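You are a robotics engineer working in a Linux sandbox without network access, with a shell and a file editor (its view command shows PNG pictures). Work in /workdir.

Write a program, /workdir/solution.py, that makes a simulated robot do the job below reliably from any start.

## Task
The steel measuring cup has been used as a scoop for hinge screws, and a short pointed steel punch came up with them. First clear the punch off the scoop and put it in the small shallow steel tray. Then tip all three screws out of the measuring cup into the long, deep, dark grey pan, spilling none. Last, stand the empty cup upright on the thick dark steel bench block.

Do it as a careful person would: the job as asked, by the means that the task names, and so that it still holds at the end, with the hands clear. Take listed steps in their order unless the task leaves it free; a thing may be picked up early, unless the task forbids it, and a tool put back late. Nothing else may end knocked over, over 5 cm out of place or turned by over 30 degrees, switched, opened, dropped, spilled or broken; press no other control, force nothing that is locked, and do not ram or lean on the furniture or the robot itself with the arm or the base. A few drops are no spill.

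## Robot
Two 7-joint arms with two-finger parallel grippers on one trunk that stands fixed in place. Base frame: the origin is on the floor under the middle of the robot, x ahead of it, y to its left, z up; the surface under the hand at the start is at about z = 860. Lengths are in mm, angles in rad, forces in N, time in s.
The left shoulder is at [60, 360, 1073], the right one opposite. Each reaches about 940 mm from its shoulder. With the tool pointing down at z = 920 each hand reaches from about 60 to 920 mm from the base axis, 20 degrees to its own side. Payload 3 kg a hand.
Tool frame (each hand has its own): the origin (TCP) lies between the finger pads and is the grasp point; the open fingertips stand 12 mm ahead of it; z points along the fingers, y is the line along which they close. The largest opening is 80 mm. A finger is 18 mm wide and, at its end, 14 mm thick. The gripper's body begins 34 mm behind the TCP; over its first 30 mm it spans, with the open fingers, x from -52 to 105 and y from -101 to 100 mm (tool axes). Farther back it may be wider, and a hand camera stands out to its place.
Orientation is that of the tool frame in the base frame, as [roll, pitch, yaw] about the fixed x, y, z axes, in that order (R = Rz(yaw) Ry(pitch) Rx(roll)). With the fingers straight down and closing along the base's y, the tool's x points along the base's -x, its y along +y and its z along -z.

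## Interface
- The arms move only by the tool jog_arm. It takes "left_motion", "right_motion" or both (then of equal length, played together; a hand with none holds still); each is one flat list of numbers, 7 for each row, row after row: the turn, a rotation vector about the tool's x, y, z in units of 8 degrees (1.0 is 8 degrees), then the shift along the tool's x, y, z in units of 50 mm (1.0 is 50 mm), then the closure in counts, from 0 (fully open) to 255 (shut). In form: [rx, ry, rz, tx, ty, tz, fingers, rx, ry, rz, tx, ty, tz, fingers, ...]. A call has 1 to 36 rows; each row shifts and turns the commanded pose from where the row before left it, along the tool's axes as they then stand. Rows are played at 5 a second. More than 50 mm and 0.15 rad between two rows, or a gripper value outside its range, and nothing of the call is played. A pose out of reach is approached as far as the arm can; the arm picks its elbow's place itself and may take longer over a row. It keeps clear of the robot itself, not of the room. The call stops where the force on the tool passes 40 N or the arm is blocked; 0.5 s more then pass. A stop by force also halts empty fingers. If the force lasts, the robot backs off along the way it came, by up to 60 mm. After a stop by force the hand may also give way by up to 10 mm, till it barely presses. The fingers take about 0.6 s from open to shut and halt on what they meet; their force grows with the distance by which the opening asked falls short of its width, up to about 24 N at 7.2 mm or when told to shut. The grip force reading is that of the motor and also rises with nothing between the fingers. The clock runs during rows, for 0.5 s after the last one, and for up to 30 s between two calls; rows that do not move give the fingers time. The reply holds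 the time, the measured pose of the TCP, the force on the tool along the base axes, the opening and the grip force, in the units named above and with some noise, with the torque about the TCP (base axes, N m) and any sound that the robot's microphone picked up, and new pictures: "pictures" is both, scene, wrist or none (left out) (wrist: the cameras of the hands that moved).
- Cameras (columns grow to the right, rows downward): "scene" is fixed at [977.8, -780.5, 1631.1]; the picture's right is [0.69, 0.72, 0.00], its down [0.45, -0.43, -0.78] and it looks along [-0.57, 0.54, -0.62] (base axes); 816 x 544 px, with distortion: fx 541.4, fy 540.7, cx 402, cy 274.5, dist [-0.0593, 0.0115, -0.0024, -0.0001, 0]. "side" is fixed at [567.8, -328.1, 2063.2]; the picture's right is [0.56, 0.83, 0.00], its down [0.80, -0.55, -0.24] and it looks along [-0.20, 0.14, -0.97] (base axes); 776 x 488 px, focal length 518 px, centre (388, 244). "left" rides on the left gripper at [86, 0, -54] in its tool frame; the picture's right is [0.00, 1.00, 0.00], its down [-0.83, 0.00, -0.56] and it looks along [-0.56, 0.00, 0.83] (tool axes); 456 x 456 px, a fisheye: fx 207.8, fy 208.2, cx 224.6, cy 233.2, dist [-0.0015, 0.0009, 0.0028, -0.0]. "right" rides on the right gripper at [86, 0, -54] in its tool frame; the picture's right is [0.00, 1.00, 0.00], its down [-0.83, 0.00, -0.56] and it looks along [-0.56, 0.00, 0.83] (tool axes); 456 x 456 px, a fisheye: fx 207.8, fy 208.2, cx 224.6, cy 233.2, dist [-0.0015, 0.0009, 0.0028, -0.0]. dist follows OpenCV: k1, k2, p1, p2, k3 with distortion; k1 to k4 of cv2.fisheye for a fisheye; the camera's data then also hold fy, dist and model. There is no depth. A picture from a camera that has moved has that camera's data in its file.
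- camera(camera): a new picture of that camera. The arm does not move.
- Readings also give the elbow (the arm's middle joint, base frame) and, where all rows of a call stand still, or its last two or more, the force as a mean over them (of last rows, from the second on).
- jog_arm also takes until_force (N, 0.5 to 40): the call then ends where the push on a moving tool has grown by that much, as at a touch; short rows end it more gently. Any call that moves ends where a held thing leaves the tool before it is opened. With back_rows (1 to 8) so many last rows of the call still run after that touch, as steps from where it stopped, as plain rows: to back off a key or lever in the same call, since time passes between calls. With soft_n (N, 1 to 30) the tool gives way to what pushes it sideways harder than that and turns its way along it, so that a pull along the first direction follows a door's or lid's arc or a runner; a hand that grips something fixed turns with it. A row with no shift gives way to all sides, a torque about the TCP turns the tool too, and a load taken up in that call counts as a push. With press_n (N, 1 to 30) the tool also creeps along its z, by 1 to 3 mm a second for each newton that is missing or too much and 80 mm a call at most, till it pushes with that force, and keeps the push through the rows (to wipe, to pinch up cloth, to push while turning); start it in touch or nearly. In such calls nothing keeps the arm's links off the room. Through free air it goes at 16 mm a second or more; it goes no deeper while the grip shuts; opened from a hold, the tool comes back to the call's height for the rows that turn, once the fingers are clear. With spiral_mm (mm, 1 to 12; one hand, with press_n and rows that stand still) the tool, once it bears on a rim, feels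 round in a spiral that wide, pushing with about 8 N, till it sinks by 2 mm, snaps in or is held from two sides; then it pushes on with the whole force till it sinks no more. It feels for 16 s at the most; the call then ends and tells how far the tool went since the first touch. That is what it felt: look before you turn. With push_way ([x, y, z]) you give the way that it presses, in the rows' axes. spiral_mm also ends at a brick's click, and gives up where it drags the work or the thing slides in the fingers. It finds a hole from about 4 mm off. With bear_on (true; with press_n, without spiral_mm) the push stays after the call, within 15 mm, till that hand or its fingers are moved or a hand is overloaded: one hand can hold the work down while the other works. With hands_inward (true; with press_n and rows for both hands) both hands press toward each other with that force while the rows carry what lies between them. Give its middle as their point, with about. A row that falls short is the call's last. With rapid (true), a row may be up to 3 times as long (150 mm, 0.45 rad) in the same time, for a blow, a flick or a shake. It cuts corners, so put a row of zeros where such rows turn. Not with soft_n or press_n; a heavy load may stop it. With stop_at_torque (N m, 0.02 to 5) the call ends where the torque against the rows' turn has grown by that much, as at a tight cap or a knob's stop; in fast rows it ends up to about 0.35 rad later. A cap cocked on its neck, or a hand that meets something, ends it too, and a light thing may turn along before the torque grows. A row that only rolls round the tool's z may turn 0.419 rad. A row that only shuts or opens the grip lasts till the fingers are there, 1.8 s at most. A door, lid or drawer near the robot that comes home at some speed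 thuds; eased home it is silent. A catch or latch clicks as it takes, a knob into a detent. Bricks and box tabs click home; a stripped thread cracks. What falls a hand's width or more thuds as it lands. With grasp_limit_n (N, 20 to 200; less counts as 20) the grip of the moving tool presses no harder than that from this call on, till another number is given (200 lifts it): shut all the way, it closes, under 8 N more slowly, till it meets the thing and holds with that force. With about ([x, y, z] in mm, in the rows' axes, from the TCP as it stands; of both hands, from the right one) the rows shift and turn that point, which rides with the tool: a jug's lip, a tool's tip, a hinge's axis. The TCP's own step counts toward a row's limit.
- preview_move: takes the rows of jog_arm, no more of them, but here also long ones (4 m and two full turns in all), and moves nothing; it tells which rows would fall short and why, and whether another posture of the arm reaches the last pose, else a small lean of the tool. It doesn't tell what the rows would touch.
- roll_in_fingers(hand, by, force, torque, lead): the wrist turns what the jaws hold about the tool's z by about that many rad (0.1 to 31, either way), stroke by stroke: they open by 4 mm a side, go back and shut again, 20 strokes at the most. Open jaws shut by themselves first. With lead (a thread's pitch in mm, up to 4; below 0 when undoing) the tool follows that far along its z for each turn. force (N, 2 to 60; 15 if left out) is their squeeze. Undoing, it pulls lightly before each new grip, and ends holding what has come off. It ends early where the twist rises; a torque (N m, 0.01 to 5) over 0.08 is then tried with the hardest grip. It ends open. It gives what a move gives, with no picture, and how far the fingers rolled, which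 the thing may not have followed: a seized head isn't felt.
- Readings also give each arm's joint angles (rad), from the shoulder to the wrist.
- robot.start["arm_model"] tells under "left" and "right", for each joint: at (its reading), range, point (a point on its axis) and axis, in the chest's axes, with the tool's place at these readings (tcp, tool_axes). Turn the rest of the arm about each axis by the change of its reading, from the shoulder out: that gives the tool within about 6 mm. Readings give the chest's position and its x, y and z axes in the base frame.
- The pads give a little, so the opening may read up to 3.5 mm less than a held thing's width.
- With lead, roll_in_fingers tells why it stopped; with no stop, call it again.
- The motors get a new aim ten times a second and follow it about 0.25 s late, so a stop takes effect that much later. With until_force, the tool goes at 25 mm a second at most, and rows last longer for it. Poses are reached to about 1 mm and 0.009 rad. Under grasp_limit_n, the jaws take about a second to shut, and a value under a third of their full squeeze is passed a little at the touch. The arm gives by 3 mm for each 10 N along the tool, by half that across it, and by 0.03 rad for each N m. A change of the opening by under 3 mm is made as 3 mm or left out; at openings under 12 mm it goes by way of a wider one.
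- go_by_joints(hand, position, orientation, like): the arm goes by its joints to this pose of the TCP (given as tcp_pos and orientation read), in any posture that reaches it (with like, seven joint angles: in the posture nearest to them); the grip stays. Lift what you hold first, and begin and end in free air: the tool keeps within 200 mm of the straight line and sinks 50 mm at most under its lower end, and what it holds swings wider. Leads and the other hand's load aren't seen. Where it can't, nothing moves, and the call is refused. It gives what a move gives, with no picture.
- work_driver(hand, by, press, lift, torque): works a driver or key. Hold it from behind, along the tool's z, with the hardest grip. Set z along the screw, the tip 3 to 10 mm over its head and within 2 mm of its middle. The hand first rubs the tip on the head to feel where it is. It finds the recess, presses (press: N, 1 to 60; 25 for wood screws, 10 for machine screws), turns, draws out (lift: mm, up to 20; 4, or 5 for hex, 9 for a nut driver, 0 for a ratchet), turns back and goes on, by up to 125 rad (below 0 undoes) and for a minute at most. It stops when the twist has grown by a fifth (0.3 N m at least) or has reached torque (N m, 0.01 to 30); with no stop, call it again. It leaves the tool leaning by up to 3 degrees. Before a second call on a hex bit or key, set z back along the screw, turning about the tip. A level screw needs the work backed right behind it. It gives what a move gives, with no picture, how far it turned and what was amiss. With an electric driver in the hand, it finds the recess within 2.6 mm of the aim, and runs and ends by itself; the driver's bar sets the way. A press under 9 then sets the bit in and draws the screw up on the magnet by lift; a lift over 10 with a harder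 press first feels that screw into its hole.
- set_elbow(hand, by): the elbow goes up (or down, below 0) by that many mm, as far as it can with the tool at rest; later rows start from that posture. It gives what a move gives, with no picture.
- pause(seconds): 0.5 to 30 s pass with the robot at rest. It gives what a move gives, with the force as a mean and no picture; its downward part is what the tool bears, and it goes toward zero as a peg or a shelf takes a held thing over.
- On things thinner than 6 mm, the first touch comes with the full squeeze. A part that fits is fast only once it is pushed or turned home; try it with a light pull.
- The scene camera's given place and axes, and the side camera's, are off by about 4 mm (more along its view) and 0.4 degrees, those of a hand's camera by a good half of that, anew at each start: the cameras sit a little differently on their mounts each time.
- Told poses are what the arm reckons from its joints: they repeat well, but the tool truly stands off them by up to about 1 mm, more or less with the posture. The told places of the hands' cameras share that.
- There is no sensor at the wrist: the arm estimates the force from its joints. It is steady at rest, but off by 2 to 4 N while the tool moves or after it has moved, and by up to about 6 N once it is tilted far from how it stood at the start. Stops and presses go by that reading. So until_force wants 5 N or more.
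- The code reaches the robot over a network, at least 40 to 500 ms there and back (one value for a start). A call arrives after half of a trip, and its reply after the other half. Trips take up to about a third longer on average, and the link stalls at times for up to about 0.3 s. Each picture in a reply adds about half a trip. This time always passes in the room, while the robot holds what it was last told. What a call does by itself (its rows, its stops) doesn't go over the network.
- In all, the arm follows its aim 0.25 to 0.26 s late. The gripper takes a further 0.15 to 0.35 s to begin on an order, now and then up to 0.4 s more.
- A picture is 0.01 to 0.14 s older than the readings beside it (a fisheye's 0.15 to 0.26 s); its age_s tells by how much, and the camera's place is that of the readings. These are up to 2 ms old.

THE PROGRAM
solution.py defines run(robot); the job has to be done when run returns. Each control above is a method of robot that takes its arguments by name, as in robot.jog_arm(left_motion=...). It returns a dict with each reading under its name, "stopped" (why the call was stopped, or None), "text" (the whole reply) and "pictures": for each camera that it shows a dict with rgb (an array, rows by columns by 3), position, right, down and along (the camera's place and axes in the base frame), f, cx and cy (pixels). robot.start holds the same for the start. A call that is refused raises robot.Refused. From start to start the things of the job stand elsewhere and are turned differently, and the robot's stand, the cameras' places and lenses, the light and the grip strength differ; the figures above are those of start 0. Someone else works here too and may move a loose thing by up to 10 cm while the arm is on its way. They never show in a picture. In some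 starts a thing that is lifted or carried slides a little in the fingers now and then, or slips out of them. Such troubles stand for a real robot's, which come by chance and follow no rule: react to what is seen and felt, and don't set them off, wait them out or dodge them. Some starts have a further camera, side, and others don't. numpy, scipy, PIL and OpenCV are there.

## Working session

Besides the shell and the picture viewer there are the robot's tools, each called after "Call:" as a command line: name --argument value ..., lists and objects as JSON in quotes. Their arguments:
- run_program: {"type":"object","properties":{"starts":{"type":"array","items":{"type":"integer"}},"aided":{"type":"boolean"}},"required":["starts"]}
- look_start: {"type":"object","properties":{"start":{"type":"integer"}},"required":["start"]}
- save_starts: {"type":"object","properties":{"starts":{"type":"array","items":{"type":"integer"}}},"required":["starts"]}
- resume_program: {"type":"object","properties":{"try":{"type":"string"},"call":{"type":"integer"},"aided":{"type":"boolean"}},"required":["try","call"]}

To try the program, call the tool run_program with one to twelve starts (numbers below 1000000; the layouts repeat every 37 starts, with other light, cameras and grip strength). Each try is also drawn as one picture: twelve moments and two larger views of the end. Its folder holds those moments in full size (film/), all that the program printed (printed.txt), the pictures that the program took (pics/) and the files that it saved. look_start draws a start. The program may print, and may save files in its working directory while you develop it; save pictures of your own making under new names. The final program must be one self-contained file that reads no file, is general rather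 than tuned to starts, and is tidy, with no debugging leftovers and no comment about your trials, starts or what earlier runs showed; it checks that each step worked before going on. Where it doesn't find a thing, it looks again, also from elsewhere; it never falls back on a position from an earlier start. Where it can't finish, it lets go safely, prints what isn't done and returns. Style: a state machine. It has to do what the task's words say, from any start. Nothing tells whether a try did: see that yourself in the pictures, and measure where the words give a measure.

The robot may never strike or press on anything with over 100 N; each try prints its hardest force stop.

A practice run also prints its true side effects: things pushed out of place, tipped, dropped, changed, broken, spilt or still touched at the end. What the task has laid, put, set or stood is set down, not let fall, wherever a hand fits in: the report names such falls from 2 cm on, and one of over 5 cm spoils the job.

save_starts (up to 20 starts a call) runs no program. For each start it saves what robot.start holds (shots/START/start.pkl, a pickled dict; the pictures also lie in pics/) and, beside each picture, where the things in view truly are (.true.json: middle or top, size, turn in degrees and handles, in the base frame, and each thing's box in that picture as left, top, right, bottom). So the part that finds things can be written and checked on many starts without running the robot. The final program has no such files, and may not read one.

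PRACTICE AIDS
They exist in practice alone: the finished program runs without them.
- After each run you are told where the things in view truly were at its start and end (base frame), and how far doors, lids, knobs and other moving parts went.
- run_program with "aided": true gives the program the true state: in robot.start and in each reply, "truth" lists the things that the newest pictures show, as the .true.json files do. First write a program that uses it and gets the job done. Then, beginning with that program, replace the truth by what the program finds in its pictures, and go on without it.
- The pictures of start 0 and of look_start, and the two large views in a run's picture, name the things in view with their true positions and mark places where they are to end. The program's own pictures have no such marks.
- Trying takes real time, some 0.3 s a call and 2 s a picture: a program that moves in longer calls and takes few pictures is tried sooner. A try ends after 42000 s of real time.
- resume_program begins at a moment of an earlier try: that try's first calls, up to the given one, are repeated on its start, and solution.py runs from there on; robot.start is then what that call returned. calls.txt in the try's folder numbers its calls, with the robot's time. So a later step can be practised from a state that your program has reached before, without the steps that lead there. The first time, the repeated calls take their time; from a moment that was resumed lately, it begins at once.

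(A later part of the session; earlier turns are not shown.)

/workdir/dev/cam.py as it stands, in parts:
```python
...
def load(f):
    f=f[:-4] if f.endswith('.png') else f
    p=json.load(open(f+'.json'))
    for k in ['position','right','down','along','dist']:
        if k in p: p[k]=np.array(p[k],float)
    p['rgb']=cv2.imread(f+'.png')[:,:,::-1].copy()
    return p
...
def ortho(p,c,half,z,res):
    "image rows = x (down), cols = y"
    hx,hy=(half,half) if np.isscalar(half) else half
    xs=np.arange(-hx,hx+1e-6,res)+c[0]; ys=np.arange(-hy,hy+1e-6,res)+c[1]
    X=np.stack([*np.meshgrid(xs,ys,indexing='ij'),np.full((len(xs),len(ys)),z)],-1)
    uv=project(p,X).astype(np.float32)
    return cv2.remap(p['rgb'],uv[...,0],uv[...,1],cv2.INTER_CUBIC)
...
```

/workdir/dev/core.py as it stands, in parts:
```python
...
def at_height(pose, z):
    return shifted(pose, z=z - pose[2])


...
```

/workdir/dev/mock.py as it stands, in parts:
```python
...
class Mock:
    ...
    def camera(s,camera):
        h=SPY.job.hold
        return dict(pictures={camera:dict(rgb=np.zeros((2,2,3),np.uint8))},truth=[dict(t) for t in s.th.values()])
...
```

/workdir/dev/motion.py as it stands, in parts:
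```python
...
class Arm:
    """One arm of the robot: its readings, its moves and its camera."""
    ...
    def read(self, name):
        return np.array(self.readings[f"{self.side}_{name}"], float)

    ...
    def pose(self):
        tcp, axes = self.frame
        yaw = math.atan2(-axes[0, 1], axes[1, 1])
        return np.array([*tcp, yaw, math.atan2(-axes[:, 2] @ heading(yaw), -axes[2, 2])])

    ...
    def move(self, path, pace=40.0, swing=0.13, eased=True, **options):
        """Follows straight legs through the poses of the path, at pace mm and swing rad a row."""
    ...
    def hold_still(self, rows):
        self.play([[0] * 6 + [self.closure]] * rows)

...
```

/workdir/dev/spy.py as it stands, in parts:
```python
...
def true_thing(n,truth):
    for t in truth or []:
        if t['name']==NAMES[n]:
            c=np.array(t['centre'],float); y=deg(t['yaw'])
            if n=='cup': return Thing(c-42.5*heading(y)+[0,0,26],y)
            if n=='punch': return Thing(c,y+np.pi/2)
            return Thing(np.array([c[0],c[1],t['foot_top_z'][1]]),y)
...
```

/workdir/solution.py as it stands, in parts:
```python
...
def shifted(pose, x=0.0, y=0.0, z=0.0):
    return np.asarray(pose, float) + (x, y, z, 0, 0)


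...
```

```bash
cd /workdir && for d in runs/008_start* runs/009_start*; do echo -n "${d#runs/}: "; grep -E "inhand.* cup|STOP" $d/dev.txt | awk '{ if ($2=="STOP") printf "SLIP "; else if ($1!=t) printf "%s ", $(NF-1); t=$1; f=$NF} END {print " F",f}'; done; grep -n "" runs/009_start46/calls.txt | sed -n 56,70p | cut -c1-200; ls runs/009_start46 runs/009_start46/film
```

```text
008_start15: 18.0 18.0 18.0 18.5 18.5 18.5 18.5 18.5  F 29.8
008_start22: 17.8 17.6 17.6 18.5 18.5 18.5 18.5 18.5  F 42.9
008_start24: 17.8 17.8 17.8 17.8 17.8 17.8 18.4 18.4 18.4 18.4 18.4  F 32.7
008_start25: 17.9 17.9 17.9 18.4 18.4 18.4 18.4 18.4  F 30.9
008_start3: 17.8 17.8 17.8 18.4 18.4 18.4 18.4 18.4  F 27.4
008_start6: 17.6 17.6 17.6 18.4 18.4 18.4 18.4 18.4  F 44.0
009_start1: 17.8 17.8 17.8 18.5 18.5 18.2 18.2 18.2  F 42.8
009_start2: 17.6 17.6 17.6 17.8 17.8 SLIP 17.8 17.7 17.7 17.7  F 34.1
009_start41: 17.5 17.5 17.5 17.8 17.8 17.8 17.8 17.8  F 42.7
009_start42: 17.7 17.8 17.8 18.3 18.3 18.3 18.3 18.3  F 32.0
009_start44: 18.0 18.0 18.0 18.4 18.4 18.4 18.4 18.4  F 21.2
009_start45: 17.8 17.8 17.8 18.4 18.4 18.4 18.4 18.4  F 41.0
009_start46: SLIP SLIP 18.0 18.0 18.0 18.4 18.4 18.4 18.4 18.4  F 33.9
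009_start47: 17.8 17.8 17.8 18.5 18.5 18.5 18.5 18.5  F 28.2
009_start48: SLIP 18.0 18.0 18.0 18.4 18.4 18.4 18.4 18.4  F 25.8
009_start49: 17.9 17.9 17.9 18.5 18.5 18.5 18.5 18.5  F 38.5
009_start50: 17.9 17.9 17.9 18.5 18.5 18.5 18.5 18.5  F 39.2
009_start51: SLIP 17.8 17.8 17.8 18.4 18.4 18.4 18.4 18.4  F 23.7
56:56 72.6 s jog_arm
57:57 73.0 s camera
58:58 75.0 s jog_arm
59:59 76.0 s jog_arm
60:60 76.4 s camera
61:61 78.6 s jog_arm
62:62 80.6 s jog_arm
63:63 82.1 s jog_arm
64:64 83.5 s jog_arm
65:65 85.3 s jog_arm
66:66 85.7 s preview_move
67:67 87.5 s jog_arm
68:68 88.6 s jog_arm
69:69 89.0 s camera
70:70 89.6 s preview_move
runs/009_start46:
calls.txt
dev.txt
film
film.png
log.pkl
pics
printed.txt
solution.py

runs/009_start46/film:
00_0s.png
01_20s.png
02_31s.png
03_48s.png
04_62s.png
05_73s.png
06_91s.png
07_105s.png
08_124s.png
09_145s.png
10_161s.png
11_185s.png
```

```bash
cd /workdir && cat dev/core.py dev/motion.py > solution.py && cat >> solution.py <<'EOF'
def run(robot):
    np.set_printoptions(suppress=True,precision=1)
    rd=dict(robot.start); L=Arm(robot,'left',rd); L.closure=255
    def show(tag):
        r=robot.camera(camera='scene')
        print(tag,rd['time_s'],L.pose[:3],L.read('opening'),L.read('gripper_force'),L.read('ft_force'),[(t['centre'],t['yaw'],t['tilt']) for t in r['truth'] if t['name']=='measuring cup'])
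    show('start')
    s=L.move(at_height(L.pose,1008),pace=20); print(s, rd.get('heard')); show('after')
    L.hold_still(2); show('later')
EOF
```

```text
(no output)
```

Call:
resume_program --try "009_start46" --call 63 --aided true

```text
start 46: the program ran to its end; ended at 87 s after 5 calls; force stops 0; side effects: none; picture: runs/010_start46/film.png
truly, at the start (base frame, mm): centre punch middle [401.0, 249.0, 918.0], turned -91.0 degrees; screw tray middle [673.0, -36.0, 869.0], turned -26.0 degrees; measuring cup middle [400.0, 292.0, 886.0], turned 90.0 degrees; degreasing pan middle [340.0, -39.0, 895.0], turned -157.0 degrees; hinge screw middle [390.0, 262.0, 870.0], turned -90.0 degrees; steel bench block middle [402.0, -232.0, 885.0], turned -6.0 degrees; right fixing tab middle [872.0, -60.0, 1125.0], turned to 50.0 degrees (shut 0.0, open 60.0); locker box hinge middle [784.0, -55.0, 985.0], turned to 0.0 degrees (shut 0.0, open 95.0); locker box door stop middle [783.0, 208.0, 985.0], turned to 40.0 degrees (shut -45.0, open 60.0); screwdriver middle [607.0, -206.0, 872.0], turned -10.0 degrees; locker box door panel middle [635.0, 276.0, 870.0], turned -92.0 degrees; left fixing tab middle [872.0, 170.0, 1125.0], turned to 50.0 degrees (shut 0.0, open 60.0); spare locker key middle [560.0, 65.0, 862.0], turned -20.0 degrees; ball-peen hammer middle [674.0, -296.0, 873.0], turned -2.0 degrees; steel offcut middle [525.0, -397.0, 866.0], turned -85.0 degrees
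truly, at the end (base frame, mm): centre punch middle [675.0, -36.0, 869.0], turned -81.0 degrees; screw tray middle [673.0, -36.0, 869.0], turned -26.0 degrees; measuring cup middle [400.0, 298.0, 886.0], turned 90.0 degrees; degreasing pan middle [340.0, -39.0, 895.0], turned -157.0 degrees; steel bench block middle [402.0, -232.0, 885.0], turned -6.0 degrees; left bench drawer middle [445.0, 335.0, 728.0], slid to 0.0 (shut 0.0, open 320.0); locker box door panel middle [635.0, 276.0, 870.0], turned -92.0 degrees; spare locker key middle [560.0, 65.0, 862.0], turned -20.0 degrees; sanding block middle [620.0, 550.0, 875.0], turned -5.0 degrees; vice jaw middle [250.0, -850.0, 930.0], slid to 0.0 (shut 0.0, open 80.0); locker box door stop middle [783.0, 208.0, 985.0], turned to 40.0 degrees (shut -45.0, open 60.0); vice screw bar middle [175.0, -850.0, 906.0], turned to 0.0 degrees (shut 0.0, open 200.0)
truly, parts that move: right fixing tab turns from 0 (shut) to 60 (open) degrees: 50 at the start, 50 to 50 on the way, 50 at the end; locker box hinge turns from 0 (shut) to 95 (open) degrees: 0 at the start, 0 to 0 on the way, 0 at the end; locker box door stop turns from -45 (shut) to 60 (open) degrees: 40 at the start, 40 to 40 on the way, 40 at the end; left fixing tab turns from 0 (shut) to 60 (open) degrees: 50 at the start, 50 to 50 on the way, 50 at the end; bent end of the strip turns from 0 (shut) to 60 (open) degrees: 35 at the start, 35 to 35 on the way, 35 at the end; bench grinder wheels turns from 0 (shut) to 180 (open) degrees: 0 at the start, 0 to 0 on the way, 0 at the end; left bench drawer slides from 0 (shut) to 320 (open) mm: 0 at the start, 0 to 0 on the way, 0 at the end; vice jaw slides from 0 (shut) to 80 (open) mm: 0 at the start, 0 to 0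 on the way, 0 at the end
start 82.1 [399.7 319.2 924.8] 17.7 33.4 [-0.6 -1.2 -3.1] [([400.0, 292.0, 901.0], 90.0, 0)]
stopped in row 4 (left hand): the held thing left the tool; the commanded pose is now the measured one None
after 84.1 [400.3 319.  968.1] 0.0 23.5 [-0.6 -1.6 -2.9] [([400.0, 298.0, 886.0], 90.0, 0)]
later 85.8 [400.4 319.1 967.9] 0.0 23.5 [-0.5 -2.3 -3.6] [([400.0, 298.0, 886.0], 90.0, 0)]
```

```bash
cd /workdir && python - <<'EOF'
s=open('solution.py').read()
a=s.index("    s=L.move(at_height")
s=s[:a]+'''    for k in range(14):
        s=L.move(shifted(L.pose,z=6),pace=3,eased=False); show(str(s)[:20])
        if s: break
'''
open('solution.py','w').write(s)
EOF
```

```text
(no output)
```

Call:
resume_program --try "009_start46" --call 63 --aided true

```text
start 46: the program ran to its end; ended at 85 s after 3 calls; force stops 0; side effects: none; picture: runs/011_start46/film.png
truly, at the start (base frame, mm): centre punch middle [401.0, 249.0, 918.0], turned -91.0 degrees; screw tray middle [673.0, -36.0, 869.0], turned -26.0 degrees; measuring cup middle [400.0, 292.0, 886.0], turned 90.0 degrees; degreasing pan middle [340.0, -39.0, 895.0], turned -157.0 degrees; hinge screw middle [390.0, 262.0, 870.0], turned -90.0 degrees; steel bench block middle [402.0, -232.0, 885.0], turned -6.0 degrees; right fixing tab middle [872.0, -60.0, 1125.0], turned to 50.0 degrees (shut 0.0, open 60.0); locker box hinge middle [784.0, -55.0, 985.0], turned to 0.0 degrees (shut 0.0, open 95.0); locker box door stop middle [783.0, 208.0, 985.0], turned to 40.0 degrees (shut -45.0, open 60.0); screwdriver middle [607.0, -206.0, 872.0], turned -10.0 degrees; locker box door panel middle [635.0, 276.0, 870.0], turned -92.0 degrees; left fixing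 tab middle [872.0, 170.0, 1125.0], turned to 50.0 degrees (shut 0.0, open 60.0); spare locker key middle [560.0, 65.0, 862.0], turned -20.0 degrees; ball-peen hammer middle [674.0, -296.0, 873.0], turned -2.0 degrees; steel offcut middle [525.0, -397.0, 866.0], turned -85.0 degrees
truly, at the end (base frame, mm): centre punch middle [675.0, -36.0, 869.0], turned -81.0 degrees; screw tray middle [673.0, -36.0, 869.0], turned -26.0 degrees; measuring cup middle [400.0, 300.0, 886.0], turned 90.0 degrees; degreasing pan middle [340.0, -39.0, 895.0], turned -157.0 degrees; hinge screw middle [399.0, 283.0, 868.0], turned 81.0 degrees; hinge screw middle [398.0, 259.0, 868.0], turned 15.0 degrees; hinge screw middle [425.0, 252.0, 868.0], turned -77.0 degrees; steel bench block middle [402.0, -232.0, 885.0], turned -6.0 degrees; left bench drawer middle [445.0, 335.0, 728.0], slid to 0.0 (shut 0.0, open 320.0); locker box door panel middle [635.0, 276.0, 870.0], turned -92.0 degrees; spare locker key middle [560.0, 65.0, 862.0], turned -20.0 degrees; sanding block middle [620.0, 550.0, 875.0], turned -5.0 degrees; vice jaw middle [250.0, -850.0, 930.0], slid to 0.0 (shut 0.0, open 80.0); locker box door stop middle [783.0, 208.0, 985.0], turned to 40.0 degrees (shut -45.0, open 60.0); vice screw bar middle [175.0, -850.0, 906.0], turned to 0.0 degrees (shut 0.0, open 200.0); middle bench drawer middle [445.0, -75.0, 728.0], slid to 0.0 (shut 0.0, open 320.0)
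truly, parts that move: right fixing tab turns from 0 (shut) to 60 (open) degrees: 50 at the start, 50 to 50 on the way, 50 at the end; locker box hinge turns from 0 (shut) to 95 (open) degrees: 0 at the start, 0 to 0 on the way, 0 at the end; locker box door stop turns from -45 (shut) to 60 (open) degrees: 40 at the start, 40 to 40 on the way, 40 at the end; left fixing tab turns from 0 (shut) to 60 (open) degrees: 50 at the start, 50 to 50 on the way, 50 at the end; left bench drawer slides from 0 (shut) to 320 (open) mm: 0 at the start, 0 to 0 on the way, 0 at the end; vice jaw slides from 0 (shut) to 80 (open) mm: 0 at the start, 0 to 0 on the way, 0 at the end; vice screw bar turns from 0 (shut) to 200 (open) degrees: 0 at the start, 0 to 0 on the way, 0 at the end; middle bench drawer slides from 0 (shut) to 320 (open) mm: 0 at the start, 0 to 0 on the way, 0 at the end
start 82.1 [399.7 319.2 924.8] 17.7 33.4 [-0.6 -1.2 -3.1] [([400.0, 292.0, 901.0], 90.0, 0)]
stopped in row 2 (le 84.0 [400.5 319.1 930.4] 0.0 23.5 [ 0.1 -0.7 -1.9] [([400.0, 300.0, 886.0], 90.0, 0)]
```

```bash
cd /workdir && cat > dev/data.py <<'EOF'
import glob,pickle,sys,time,os
exec(''.join(open(f'/workdir/dev/{n}.py').read() for n in ['core','motion']+(['eyes'] if os.path.exists('/workdir/dev/eyes.py') else [])+['job','spy']))
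def load_log(d):
    L=pickle.load(open(d+'/log.pkl','rb'))
    for e in L: e['pic']['rgb']=cv2.imdecode(e['pic'].pop('png'),1)
    return L
def runs(pat='0[0-9][0-9]'):
    return [d for d in sorted(glob.glob(f'/workdir/runs/{pat}_start*')) if os.path.exists(d+'/dev.txt') and os.path.exists(d+'/log.pkl')]
def sheet(ims,cols,out='/tmp/a.png',labels=None):
    ims=[np.ascontiguousarray(np.dstack([i]*3) if i.ndim==2 else i[:,:,::-1]).clip(0,255).astype(np.uint8) for i in ims]
    for i,l in zip(ims,labels or []): cv2.putText(i,str(l),(3,12),0,0.42,(0,255,255),1)
    h=max(i.shape[0] for i in ims)+2; w=max(i.shape[1] for i in ims)+2
    ims=[np.pad(i,((0,h-i.shape[0]),(0,w-i.shape[1]),(0,0))) for i in ims]
    while len(ims)%cols: ims.append(np.zeros_like(ims[0]))
    cv2.imwrite(out,np.vstack([np.hstack(ims[k:k+cols]) for k in range(0,len(ims),cols)]))
EOF
cat > /tmp/l.py <<'EOF'
exec(open('/workdir/dev/data.py').read()); sys.path.insert(0,'/workdir/dev'); import cam
ims=[]
for d in [runs()[k] for k in (0,7,9,12)]:
    L=load_log(d); S=[e for e in L if e['tag']=='SURVEY']
    for e in (S[0],S[3]):
        p={k:(np.array(v) if isinstance(v,list) and k!='truth' else v) for k,v in e['pic'].items()}
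        o=cam.ortho(p,(530,p['position'][1]),(380,480),878,2.4); ims.append(o*1.4)
        f=cv2.GaussianBlur(o.astype(np.float32),(0,0),1)+3; ims.append(np.log(f[...,0]/f[...,2])*200+80)
print({k:v for k,v in e['pic'].items() if k not in('rgb','truth')})
sheet(ims,4)
EOF
python /tmp/l.py
```

```text
{'position': array([ 471.1,    0.5, 1329.1]), 'right': array([-0.,  1.,  0.]), 'down': array([1. , 0. , 0.2]), 'along': array([ 0.2,  0. , -1. ]), 'f': 207.8, 'cx': 224.6, 'cy': 233.2, 'fy': 208.2, 'dist': array([-0.,  0.,  0., -0.]), 'model': 'fisheye', 'age_s': 0.216}
```

View /tmp/a.png

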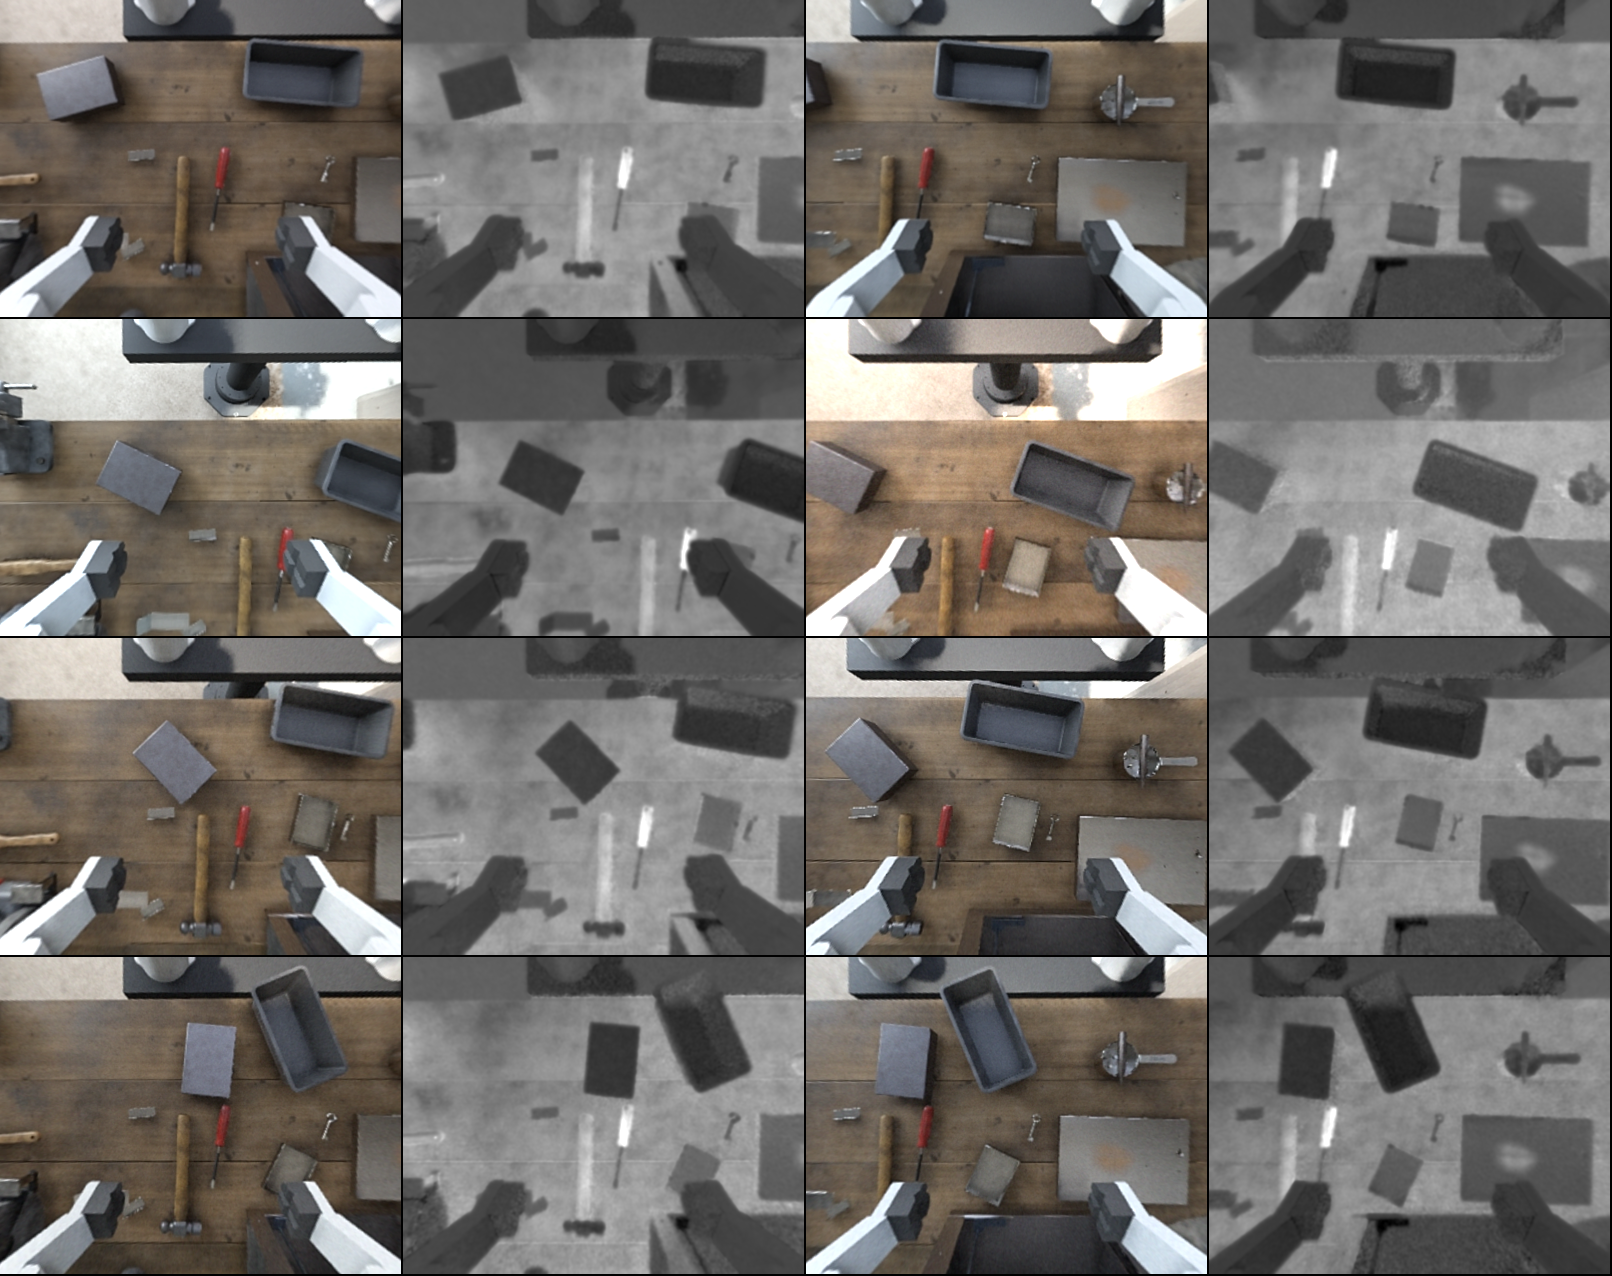

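```bash
cd /workdir && cat > /tmp/l.py <<'EOF'
exec(open('/workdir/dev/data.py').read()); sys.path.insert(0,'/workdir/dev'); import cam
ims=[];lab=[]
for d in [runs()[k] for k in (0,4,9,12,15)]:
    L=load_log(d); S=[e for e in L if e['tag'].startswith('look punch')]
    t=true_thing('punch',S[0]['truth'])
    for e in S[:3]:
        p=e['pic']; o=cam.ortho(p,t.at,(75,60),918,0.5).astype(float); o*=110/o.mean(); ims.append(o); lab.append(f"{d[-7:]} {e['tag'][5:]} {(p['position']-t.at).round()}")
        f=cv2.GaussianBlur(o.astype(np.float32),(0,0),1.5)+3; ims.append(np.log(f[...,0]/f[...,2])*200+80); lab.append('')
sheet(ims,6,labels=lab)
EOF
python /tmp/l.py
```

```text
(no output)
```

View /tmp/a.png

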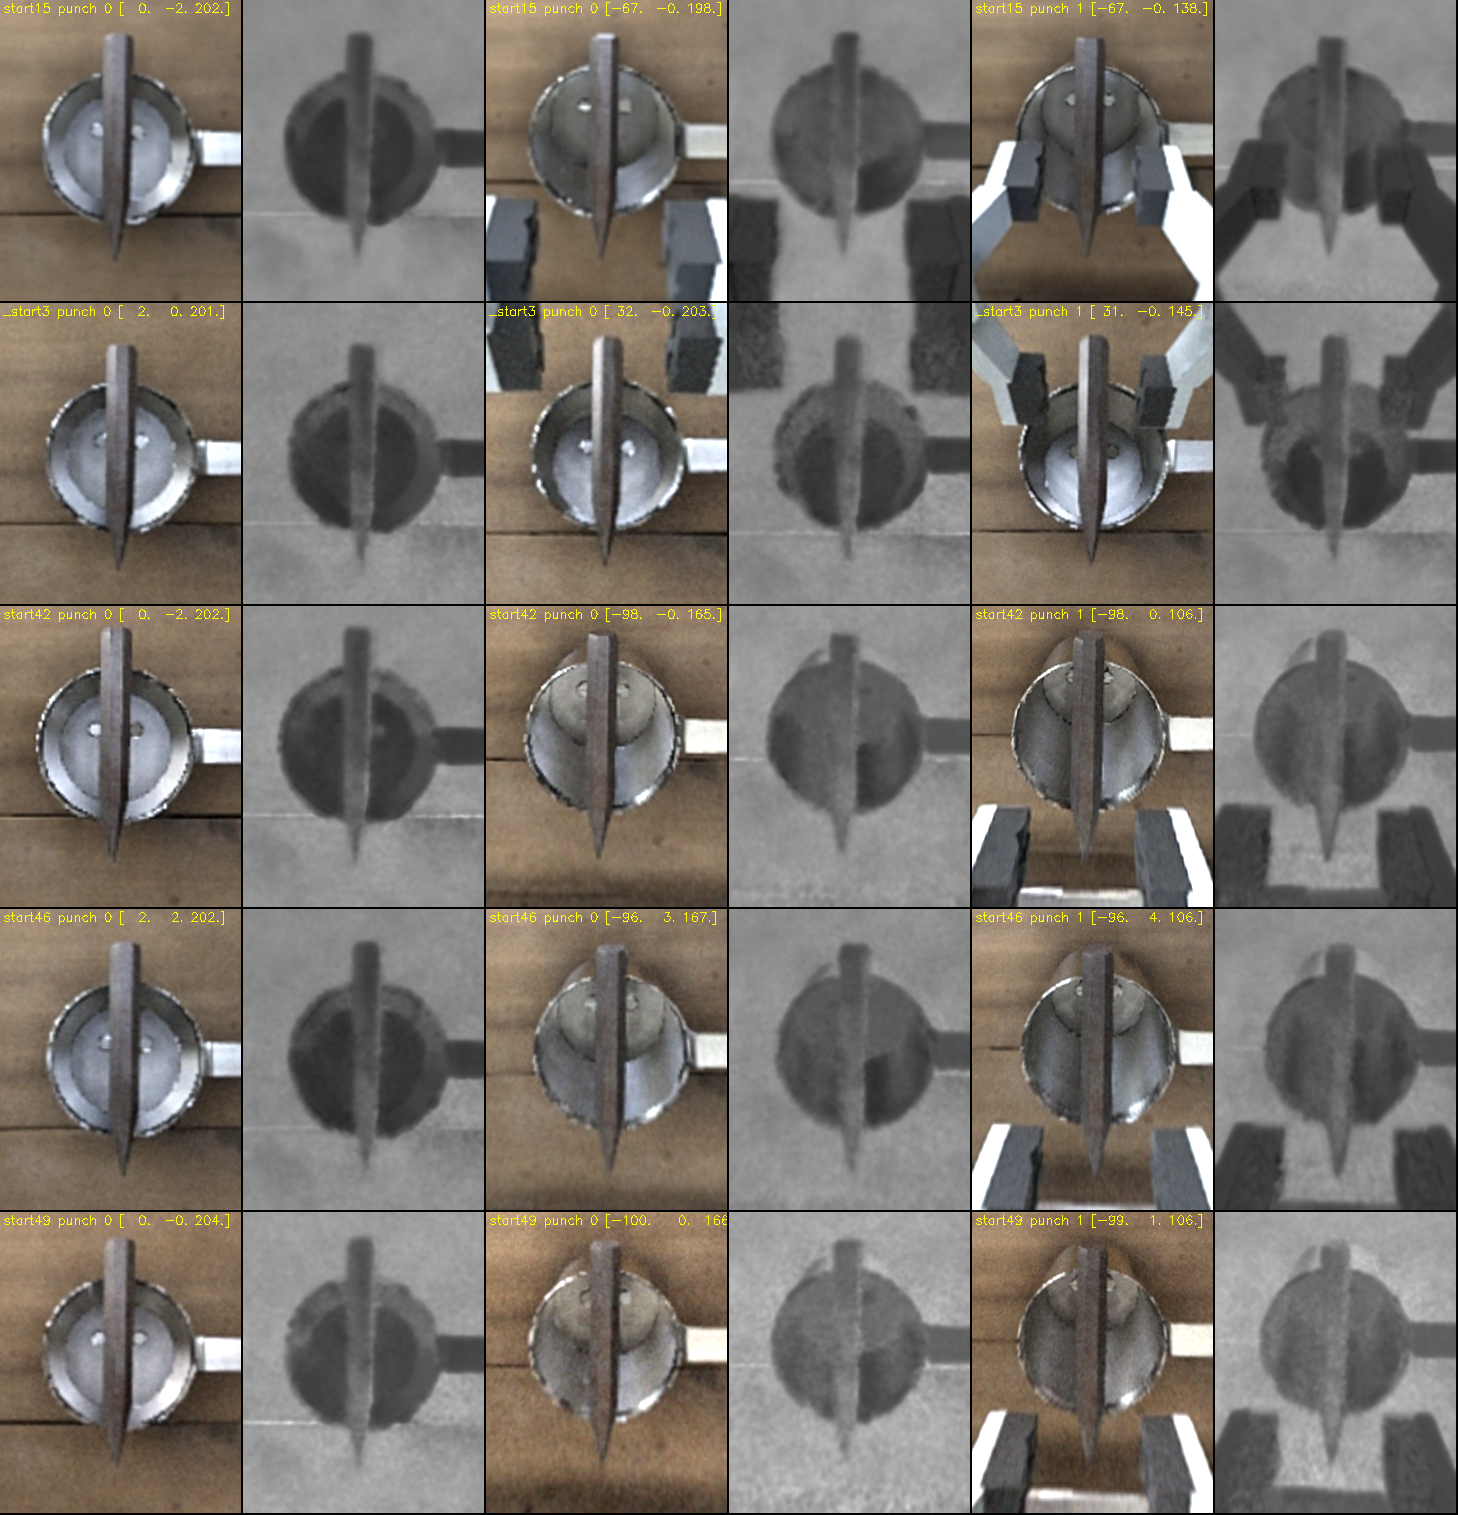

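```bash
cd /workdir && ls dev runs && cat dev/core.py && cat dev/motion.py
```

```text
dev:
aid1.py
base.py
build.sh
cam.py
core.py
data.py
e1.py
e2.py
e3.py
eyes_true.py
job.py
kin.py
mock.py
mont.py
motion.py
motion_v1.py
show.sh
spy.py
summ.py
t_plan.py
t_plan2.py
tile.py

runs:
003_start0
004_start0
005_start4
006_start4
007_start1
007_start2
007_start3
008_start15
008_start22
008_start24
008_start25
008_start3
008_start6
009_start1
009_start2
009_start41
009_start42
009_start44
009_start45
009_start46
009_start47
009_start48
009_start49
009_start50
009_start51
010_start46
011_start46
import math
from dataclasses import dataclass
from enum import Enum, auto

import cv2
import numpy as np
from scipy import ndimage, optimize
from scipy.spatial.transform import Rotation

deg = math.radians

# Sizes of the parts, mm.
BENCH = 860.0
SIZE = {"tray": (120.0, 90.0, 18.0), "pan": (250.0, 130.0, 70.0), "block": (160.0, 110.0, 50.0)}
CUP_RADIUS, CUP_HEIGHT = 39.0, 52.0
HANDLE_FROM, HANDLE_TO, HANDLE_WIDTH = 42.0, 124.0, 18.0
PUNCH_LENGTH, PUNCH_RADIUS = 114.0, 7.5

DOWN = np.diag([-1.0, 1.0, -1.0])
CAMERA_AT = np.array([86.0, 0.0, -54.0])


def wrap(angle):
    return (angle + np.pi) % (2 * np.pi) - np.pi


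def heading(yaw):
    return np.array([math.cos(yaw), math.sin(yaw), 0.0])


def turn(axis, angle):
    """Rotation matrices about one unit axis, for an angle or an array of angles."""
    k = np.cross(np.eye(3), axis)
    angle = np.asarray(angle, float)[..., None, None]
    return np.eye(3) + np.sin(angle) * k + (1 - np.cos(angle)) * (k @ k)


def attitude(yaw, pitch):
    return turn((0, 0, 1), yaw) @ turn((0, 1, 0), pitch)


def tool_axes(pose):
    """A pose is (x, y, z, yaw, pitch): the line of closing always stays level."""
    pose = np.asarray(pose, float)
    return attitude(pose[..., 3], pose[..., 4]) @ DOWN


def shifted(pose, x=0.0, y=0.0, z=0.0):
    return np.asarray(pose, float) + (x, y, z, 0, 0)


def at_height(pose, z):
    return shifted(pose, z=z - pose[2])


@dataclass
class Thing:
    """Where a thing is: the middle of its top outline (of the punch: of its axis) and its turn."""
    at: np.ndarray
    yaw: float
    score: float = 1.0


# Balls (x, y, z, radius) that fill out the hand, in the tool frame.
HAND_BALLS = np.array(
    [(0, y, z, 22) for y in (-82, -50, -17, 17, 50, 82) for z in (-54, -88)]
    + [(-36, 0, -60, 22), (96, 0, -65, 19), (58, 0, -82, 10)]
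    + [(0, 0, z, 48) for z in (-150, -205, -255)], float)


def box_distance(points, box):
    """Distance of points from an upright box (x, y, yaw, half length, half width, top)."""
    x, y, yaw, half_length, half_width, top = box
    dx, dy = points[..., 0] - x, points[..., 1] - y
    c, s = math.cos(yaw), math.sin(yaw)
    out = np.stack([abs(c * dx + s * dy) - half_length, abs(c * dy - s * dx) - half_width,
                    points[..., 2] - top], -1)
    return np.linalg.norm(np.maximum(out, 0), axis=-1) + np.minimum(out.max(-1), 0)


class Kinematics:
    """One arm's joints, for judging many candidate paths at once."""

    def __init__(self, start, side):
        model = start["arm_model"][side]
        chest, origin = np.array(start["chest axes"]).T, np.array(start["chest position"])
        self.rest = np.array(model["at"])
        self.low, self.high = np.array(model["range"]).T
        self.points = np.array(model["point"]) @ chest.T + origin
        axes = np.array(model["axis"]) @ chest.T
        self.axes = axes / np.linalg.norm(axes, axis=1, keepdims=True)
        self.tcp = chest @ model["tcp"] + origin
        self.tool = Rotation.from_matrix(chest @ np.array(model["tool_axes"]).T).as_matrix()
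        self.shoulder = self.points[0]
        self.span = np.linalg.norm(np.diff(self.points[[0, 3, 4]], axis=0), axis=1).sum()

    def forward(self, q):
        rot, shift = np.tile(np.eye(3), (len(q), 1, 1)), np.zeros((len(q), 3))
        points, axes = [], []
        for i in range(7):
            points.append(rot @ self.points[i] + shift)
            axes.append(rot @ self.axes[i])
            rot = rot @ turn(self.axes[i], q[:, i] - self.rest[i])
            shift = points[-1] - rot @ self.points[i]
        return rot @ self.tcp + shift, rot @ self.tool, np.stack(points, 1), np.stack(axes, 1)

    def follow(self, q, poses):
        """Tracks paths of poses (n, steps, 5) from joints q: joints, joint places and misses, mm."""
        lever = 250.0
        q = np.array(np.broadcast_to(q, (len(poses), 7)))
        wanted = tool_axes(poses)
        joints, places, misses = [], [], []
        for k in range(poses.shape[1]):
            for attempt in range(4):
                tcp, tool, points, axes = self.forward(q)
                twist = np.cross(tool, wanted[:, k], axis=1).sum(2) / 2
                miss = np.hstack([poses[:, k, :3] - tcp, lever * twist])
                if attempt == 3:
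                    break
                jacobian = np.concatenate([np.cross(axes, tcp[:, None] - points), lever * axes], 2)
                gram = np.einsum("nji,njk->nik", jacobian, jacobian) + 100 * np.eye(6)
                step = jacobian @ np.linalg.solve(gram, miss[..., None])
                q = np.clip(q + np.clip(step[..., 0], -0.3, 0.3), self.low, self.high)
            joints.append(q)
            places.append(points)
            misses.append(np.linalg.norm(miss, axis=1))
        return np.stack(joints, 1), np.stack(places, 1), np.stack(misses, 1)


OPEN_WIDTH = 80.0
TRAVEL_HEIGHT = BENCH + 170
# The robot's own post and the two arms' pedestals, as boxes.
TRUNK = [(-160, 0, 0, 30, 30, 2000), (60, 360, 0, 70, 70, 1130), (60, -360, 0, 70, 70, 1130)]
UNFIT = 50.0


class Trouble(Exception):
    """A step did not go as planned; the state machine takes a fresh look."""


class Arm:
    """One arm of the robot: its readings, its moves and its camera."""

    def __init__(self, robot, side, readings):
        self.robot, self.side, self.readings = robot, side, readings
        self.sign = 1 if side == "left" else -1
        self.kinematics = Kinematics(robot.start, side)
        self.closure = 0.0

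    def read(self, name):
        return np.array(self.readings[f"{self.side}_{name}"], float)

    @property
    def frame(self):
        return self.read("tcp_pos"), Rotation.from_euler("xyz", self.read("orientation")).as_matrix()

    @property
    def pose(self):
        tcp, axes = self.frame
        yaw = math.atan2(-axes[0, 1], axes[1, 1])
        return np.array([*tcp, yaw, math.atan2(-axes[:, 2] @ heading(yaw), -axes[2, 2])])

    @property
    def gripping(self):
        return self.closure == 255 and self.read("opening") > 6

    def rows(self, poses):
        tcp, axes = self.frame
        rows = []
        for pose in poses:
            twist = Rotation.from_matrix(axes.T @ tool_axes(pose)).as_rotvec()
            rows.append([*twist / deg(8), *axes.T @ (pose[:3] - tcp) / 50, self.closure])
            tcp, axes = pose[:3], tool_axes(pose)
        return rows

    def can_follow(self, path):
        """Asks the robot itself whether the arm gets all the way along the path."""
        here, poses = self.pose, []
        for goal in path:
            leg = step(here, goal)
            count = 1 + int(math.hypot(*leg[3:]) / 0.8)
            poses += [here + leg * (k + 1) / count for k in range(count)]
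            here = goal
        reply = self.robot.preview_move(**{self.side + "_motion": np.ravel(self.rows(poses)).tolist()})
        return "fall short" not in reply["text"]

    def play(self, rows, **options):
        """Plays rows and returns why they were stopped, or None."""
        for first in range(0, len(rows), 36):
            motion = np.ravel(rows[first:first + 36]).astype(float).tolist()
            reply = self.robot.jog_arm(**{self.side + "_motion": motion}, pictures="none", **options)
            self.readings.update(reply)
            if reply["stopped"]:
                return reply["stopped"]
        return None

    def move(self, path, pace=40.0, swing=0.13, eased=True, **options):
        """Follows straight legs through the poses of the path, at pace mm and swing rad a row."""
        here, poses = self.pose, []
        for goal in np.atleast_2d(path):
            leg = step(here, goal)
            count = math.ceil(max(np.linalg.norm(leg[:3]) / pace, math.hypot(*leg[3:]) / swing))
            if np.linalg.norm(leg[:3]) + 100 * math.hypot(*leg[3:]) > 0.5:
                parts = (np.arange(count + 1) + 0.5) / count if eased else (np.arange(count) + 1) / count
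                poses += [here + min(part, 1) * leg for part in parts]
                here = goal
        return self.play(self.rows(poses), **options)

    def go(self, path, **options):
        """As move, but anything short of arriving is trouble."""
        stopped = self.move(path, **options)
        miss = step(self.pose, np.atleast_2d(path)[-1])
        if stopped or np.linalg.norm(miss[:3]) > 6 or np.abs(miss[3:]).max() > 0.06:
            raise Trouble(f"the {self.side} hand did not arrive ({stopped or 'it fell short'})")

    def hold_still(self, rows):
        self.play([[0] * 6 + [self.closure]] * rows)

    def aim_opening(self, width):
        """The fingers go to this opening during the next move."""
        self.closure = 255 * (1 - width / OPEN_WIDTH)

    def set_opening(self, width):
        self.aim_opening(width)
        self.hold_still(3)

    def picture(self):
        self.hold_still(1)
        return self.robot.camera(camera=self.side)["pictures"][self.side]

    def raised(self, poses, height):
        """The poses brought up to at least a height; far out they also come in, to stay within reach."""
        poses = np.array(poses, float)
        rise = np.maximum(height - poses[..., 2:3], 0)
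        inward = self.kinematics.shoulder[:2] - poses[..., :2]
        distance = np.linalg.norm(inward, axis=-1, keepdims=True)
        poses[..., :2] += inward / distance * rise * np.clip((distance - 650) / 300, 0, 0.5)
        poses[..., 2:3] += rise
        return poses

    def approaches(self, tasks, height):
        """Puts three poses before each task: up to the height, half way, and over the task's start.

        Each task comes four times: straight or by way of a hub before the arm, turning either way round."""
        risen = np.tile(self.raised(self.pose, height), (len(tasks), 1))
        over = self.raised(tasks[:, 0], height)
        straight = risen + step(risen, over) / 2
        by_hub = straight.copy()
        by_hub[:, :3] = 450, 120 * self.sign, max(height, TRAVEL_HEIGHT)
        return np.concatenate([np.concatenate([np.stack([risen, half_way + (0, 0, 0, yaw, 0), over], 1), tasks], 1)
                               for half_way in (straight, by_hub) for yaw in (0, np.pi)])

    def balls(self):
        """Balls (x, y, z, radius) that fill out this arm as it stands."""
        _, _, places, _ = self.kinematics.forward(self.read("joint angles")[None])
        return body_balls(self.pose[None], places)[0]


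def step(start, goal):
    """The change from pose to pose, turning the short way round."""
    change = np.array(goal - start)
    change[..., 3] = wrap(change[..., 3])
    return change


def body_balls(poses, places):
    """Balls of the hand and then of the arm's links, from tool poses and joint places."""
    hand = poses[..., None, :3] + np.einsum("...ij,bj->...bi", tool_axes(poses), HAND_BALLS[:, :3])
    parts = np.linspace(0, 1, 6)[:, None]
    forearm = places[..., 3:4, :] * (1 - parts) + places[..., 4:5, :] * parts
    upper_arm = (places[..., 1:2, :] + places[..., 2:3, :]) / 2
    centres = np.concatenate([hand, forearm, upper_arm], -2)
    radii = np.concatenate([HAND_BALLS[:, 3], np.full(7, 70.0)])
    return np.concatenate([centres, np.broadcast_to(radii[:, None], centres.shape[:-1] + (1,))], -1)


def path_costs(kinematics, joints, pose, paths, boxes, other_balls):
    """How awkward each path (n, keys, 5) is for an arm that sets out from the given joints and pose.

    Reach, room to the joints' ends, room to things and to the other arm all count; where one of
    them comes to UNFIT the cost is infinite. Also returns how far ahead the arm gets while it is low."""
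    legs = step(np.concatenate([np.tile(pose, (len(paths), 1, 1)), paths[:, :-1]], 1), paths)
    lengths, turns = np.linalg.norm(legs[..., :3], axis=-1), np.linalg.norm(legs[..., 3:], axis=-1)
    counts = np.ceil(np.maximum(lengths / 60, turns / 0.25).max(0) + 1e-6).astype(int)
    poses = np.concatenate([paths[:, k, None] - legs[:, k, None] * np.arange(n)[::-1, None] / n
                            for k, n in enumerate(counts)], 1)
    q, places, misses = kinematics.follow(joints, poses)

    def shortfall(room, wanted):
        """How much of the wanted room is lacking; no more is asked than there is at the outset."""
        room = room.reshape(*q.shape[:2], -1).min(2)
        return np.maximum(0, (np.minimum(room[:, 0], wanted) - room.min(1)) / wanted) ** 2

    balls = body_balls(poses, places)
    centres, radii = balls[..., :3], balls[..., 3]
    hand, links = np.s_[..., :len(HAND_BALLS) - 3], np.s_[..., len(HAND_BALLS) - 3:]
    room = centres[..., 2] - BENCH - radii
    for box in boxes:
        room = np.minimum(room, box_distance(centres, box) - radii)
    wrist = np.r_[:len(HAND_BALLS), len(HAND_BALLS) + 5]
    to_trunk = np.min([box_distance(centres[..., wrist, :], box) for box in TRUNK], 0) - radii[..., wrist]
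    coarse = balls[..., [0, 10, 13, 16, 17, 18, 20, 22, 23], None, :]
    others = other_balls[[0, 10, 13, 16, 17, 18, 19, 20, 21, 22, 23, 24]]
    to_other = np.linalg.norm(coarse[..., :3] - others[:, :3], axis=-1) - coarse[..., 3] - others[:, 3]
    spare_reach = kinematics.span - np.linalg.norm(places[..., 4, :] - kinematics.shoulder, axis=-1)

    terms = np.array([0.001 * lengths.sum(1) + 0.3 * turns.sum(1),
                      UNFIT * (misses.max(1) > 3),
                      40 * shortfall(np.minimum(q - kinematics.low, kinematics.high - q), 0.22),
                      60 * shortfall(spare_reach, 25),
                      80 * shortfall(room[hand], 15),
                      80 * shortfall(room[links], 50),
                      80 * shortfall(to_trunk, 40),
                      80 * shortfall(to_other, 80)])
    path_costs.terms, path_costs.q, path_costs.balls = terms.T, q, balls  #DEV
    overhang = np.where(centres[..., 2] < BENCH + 320, centres[..., 0] + radii, 0).max((1, 2))
    return np.where(terms.max(0) < UNFIT, terms.sum(0), np.inf), overhang
```

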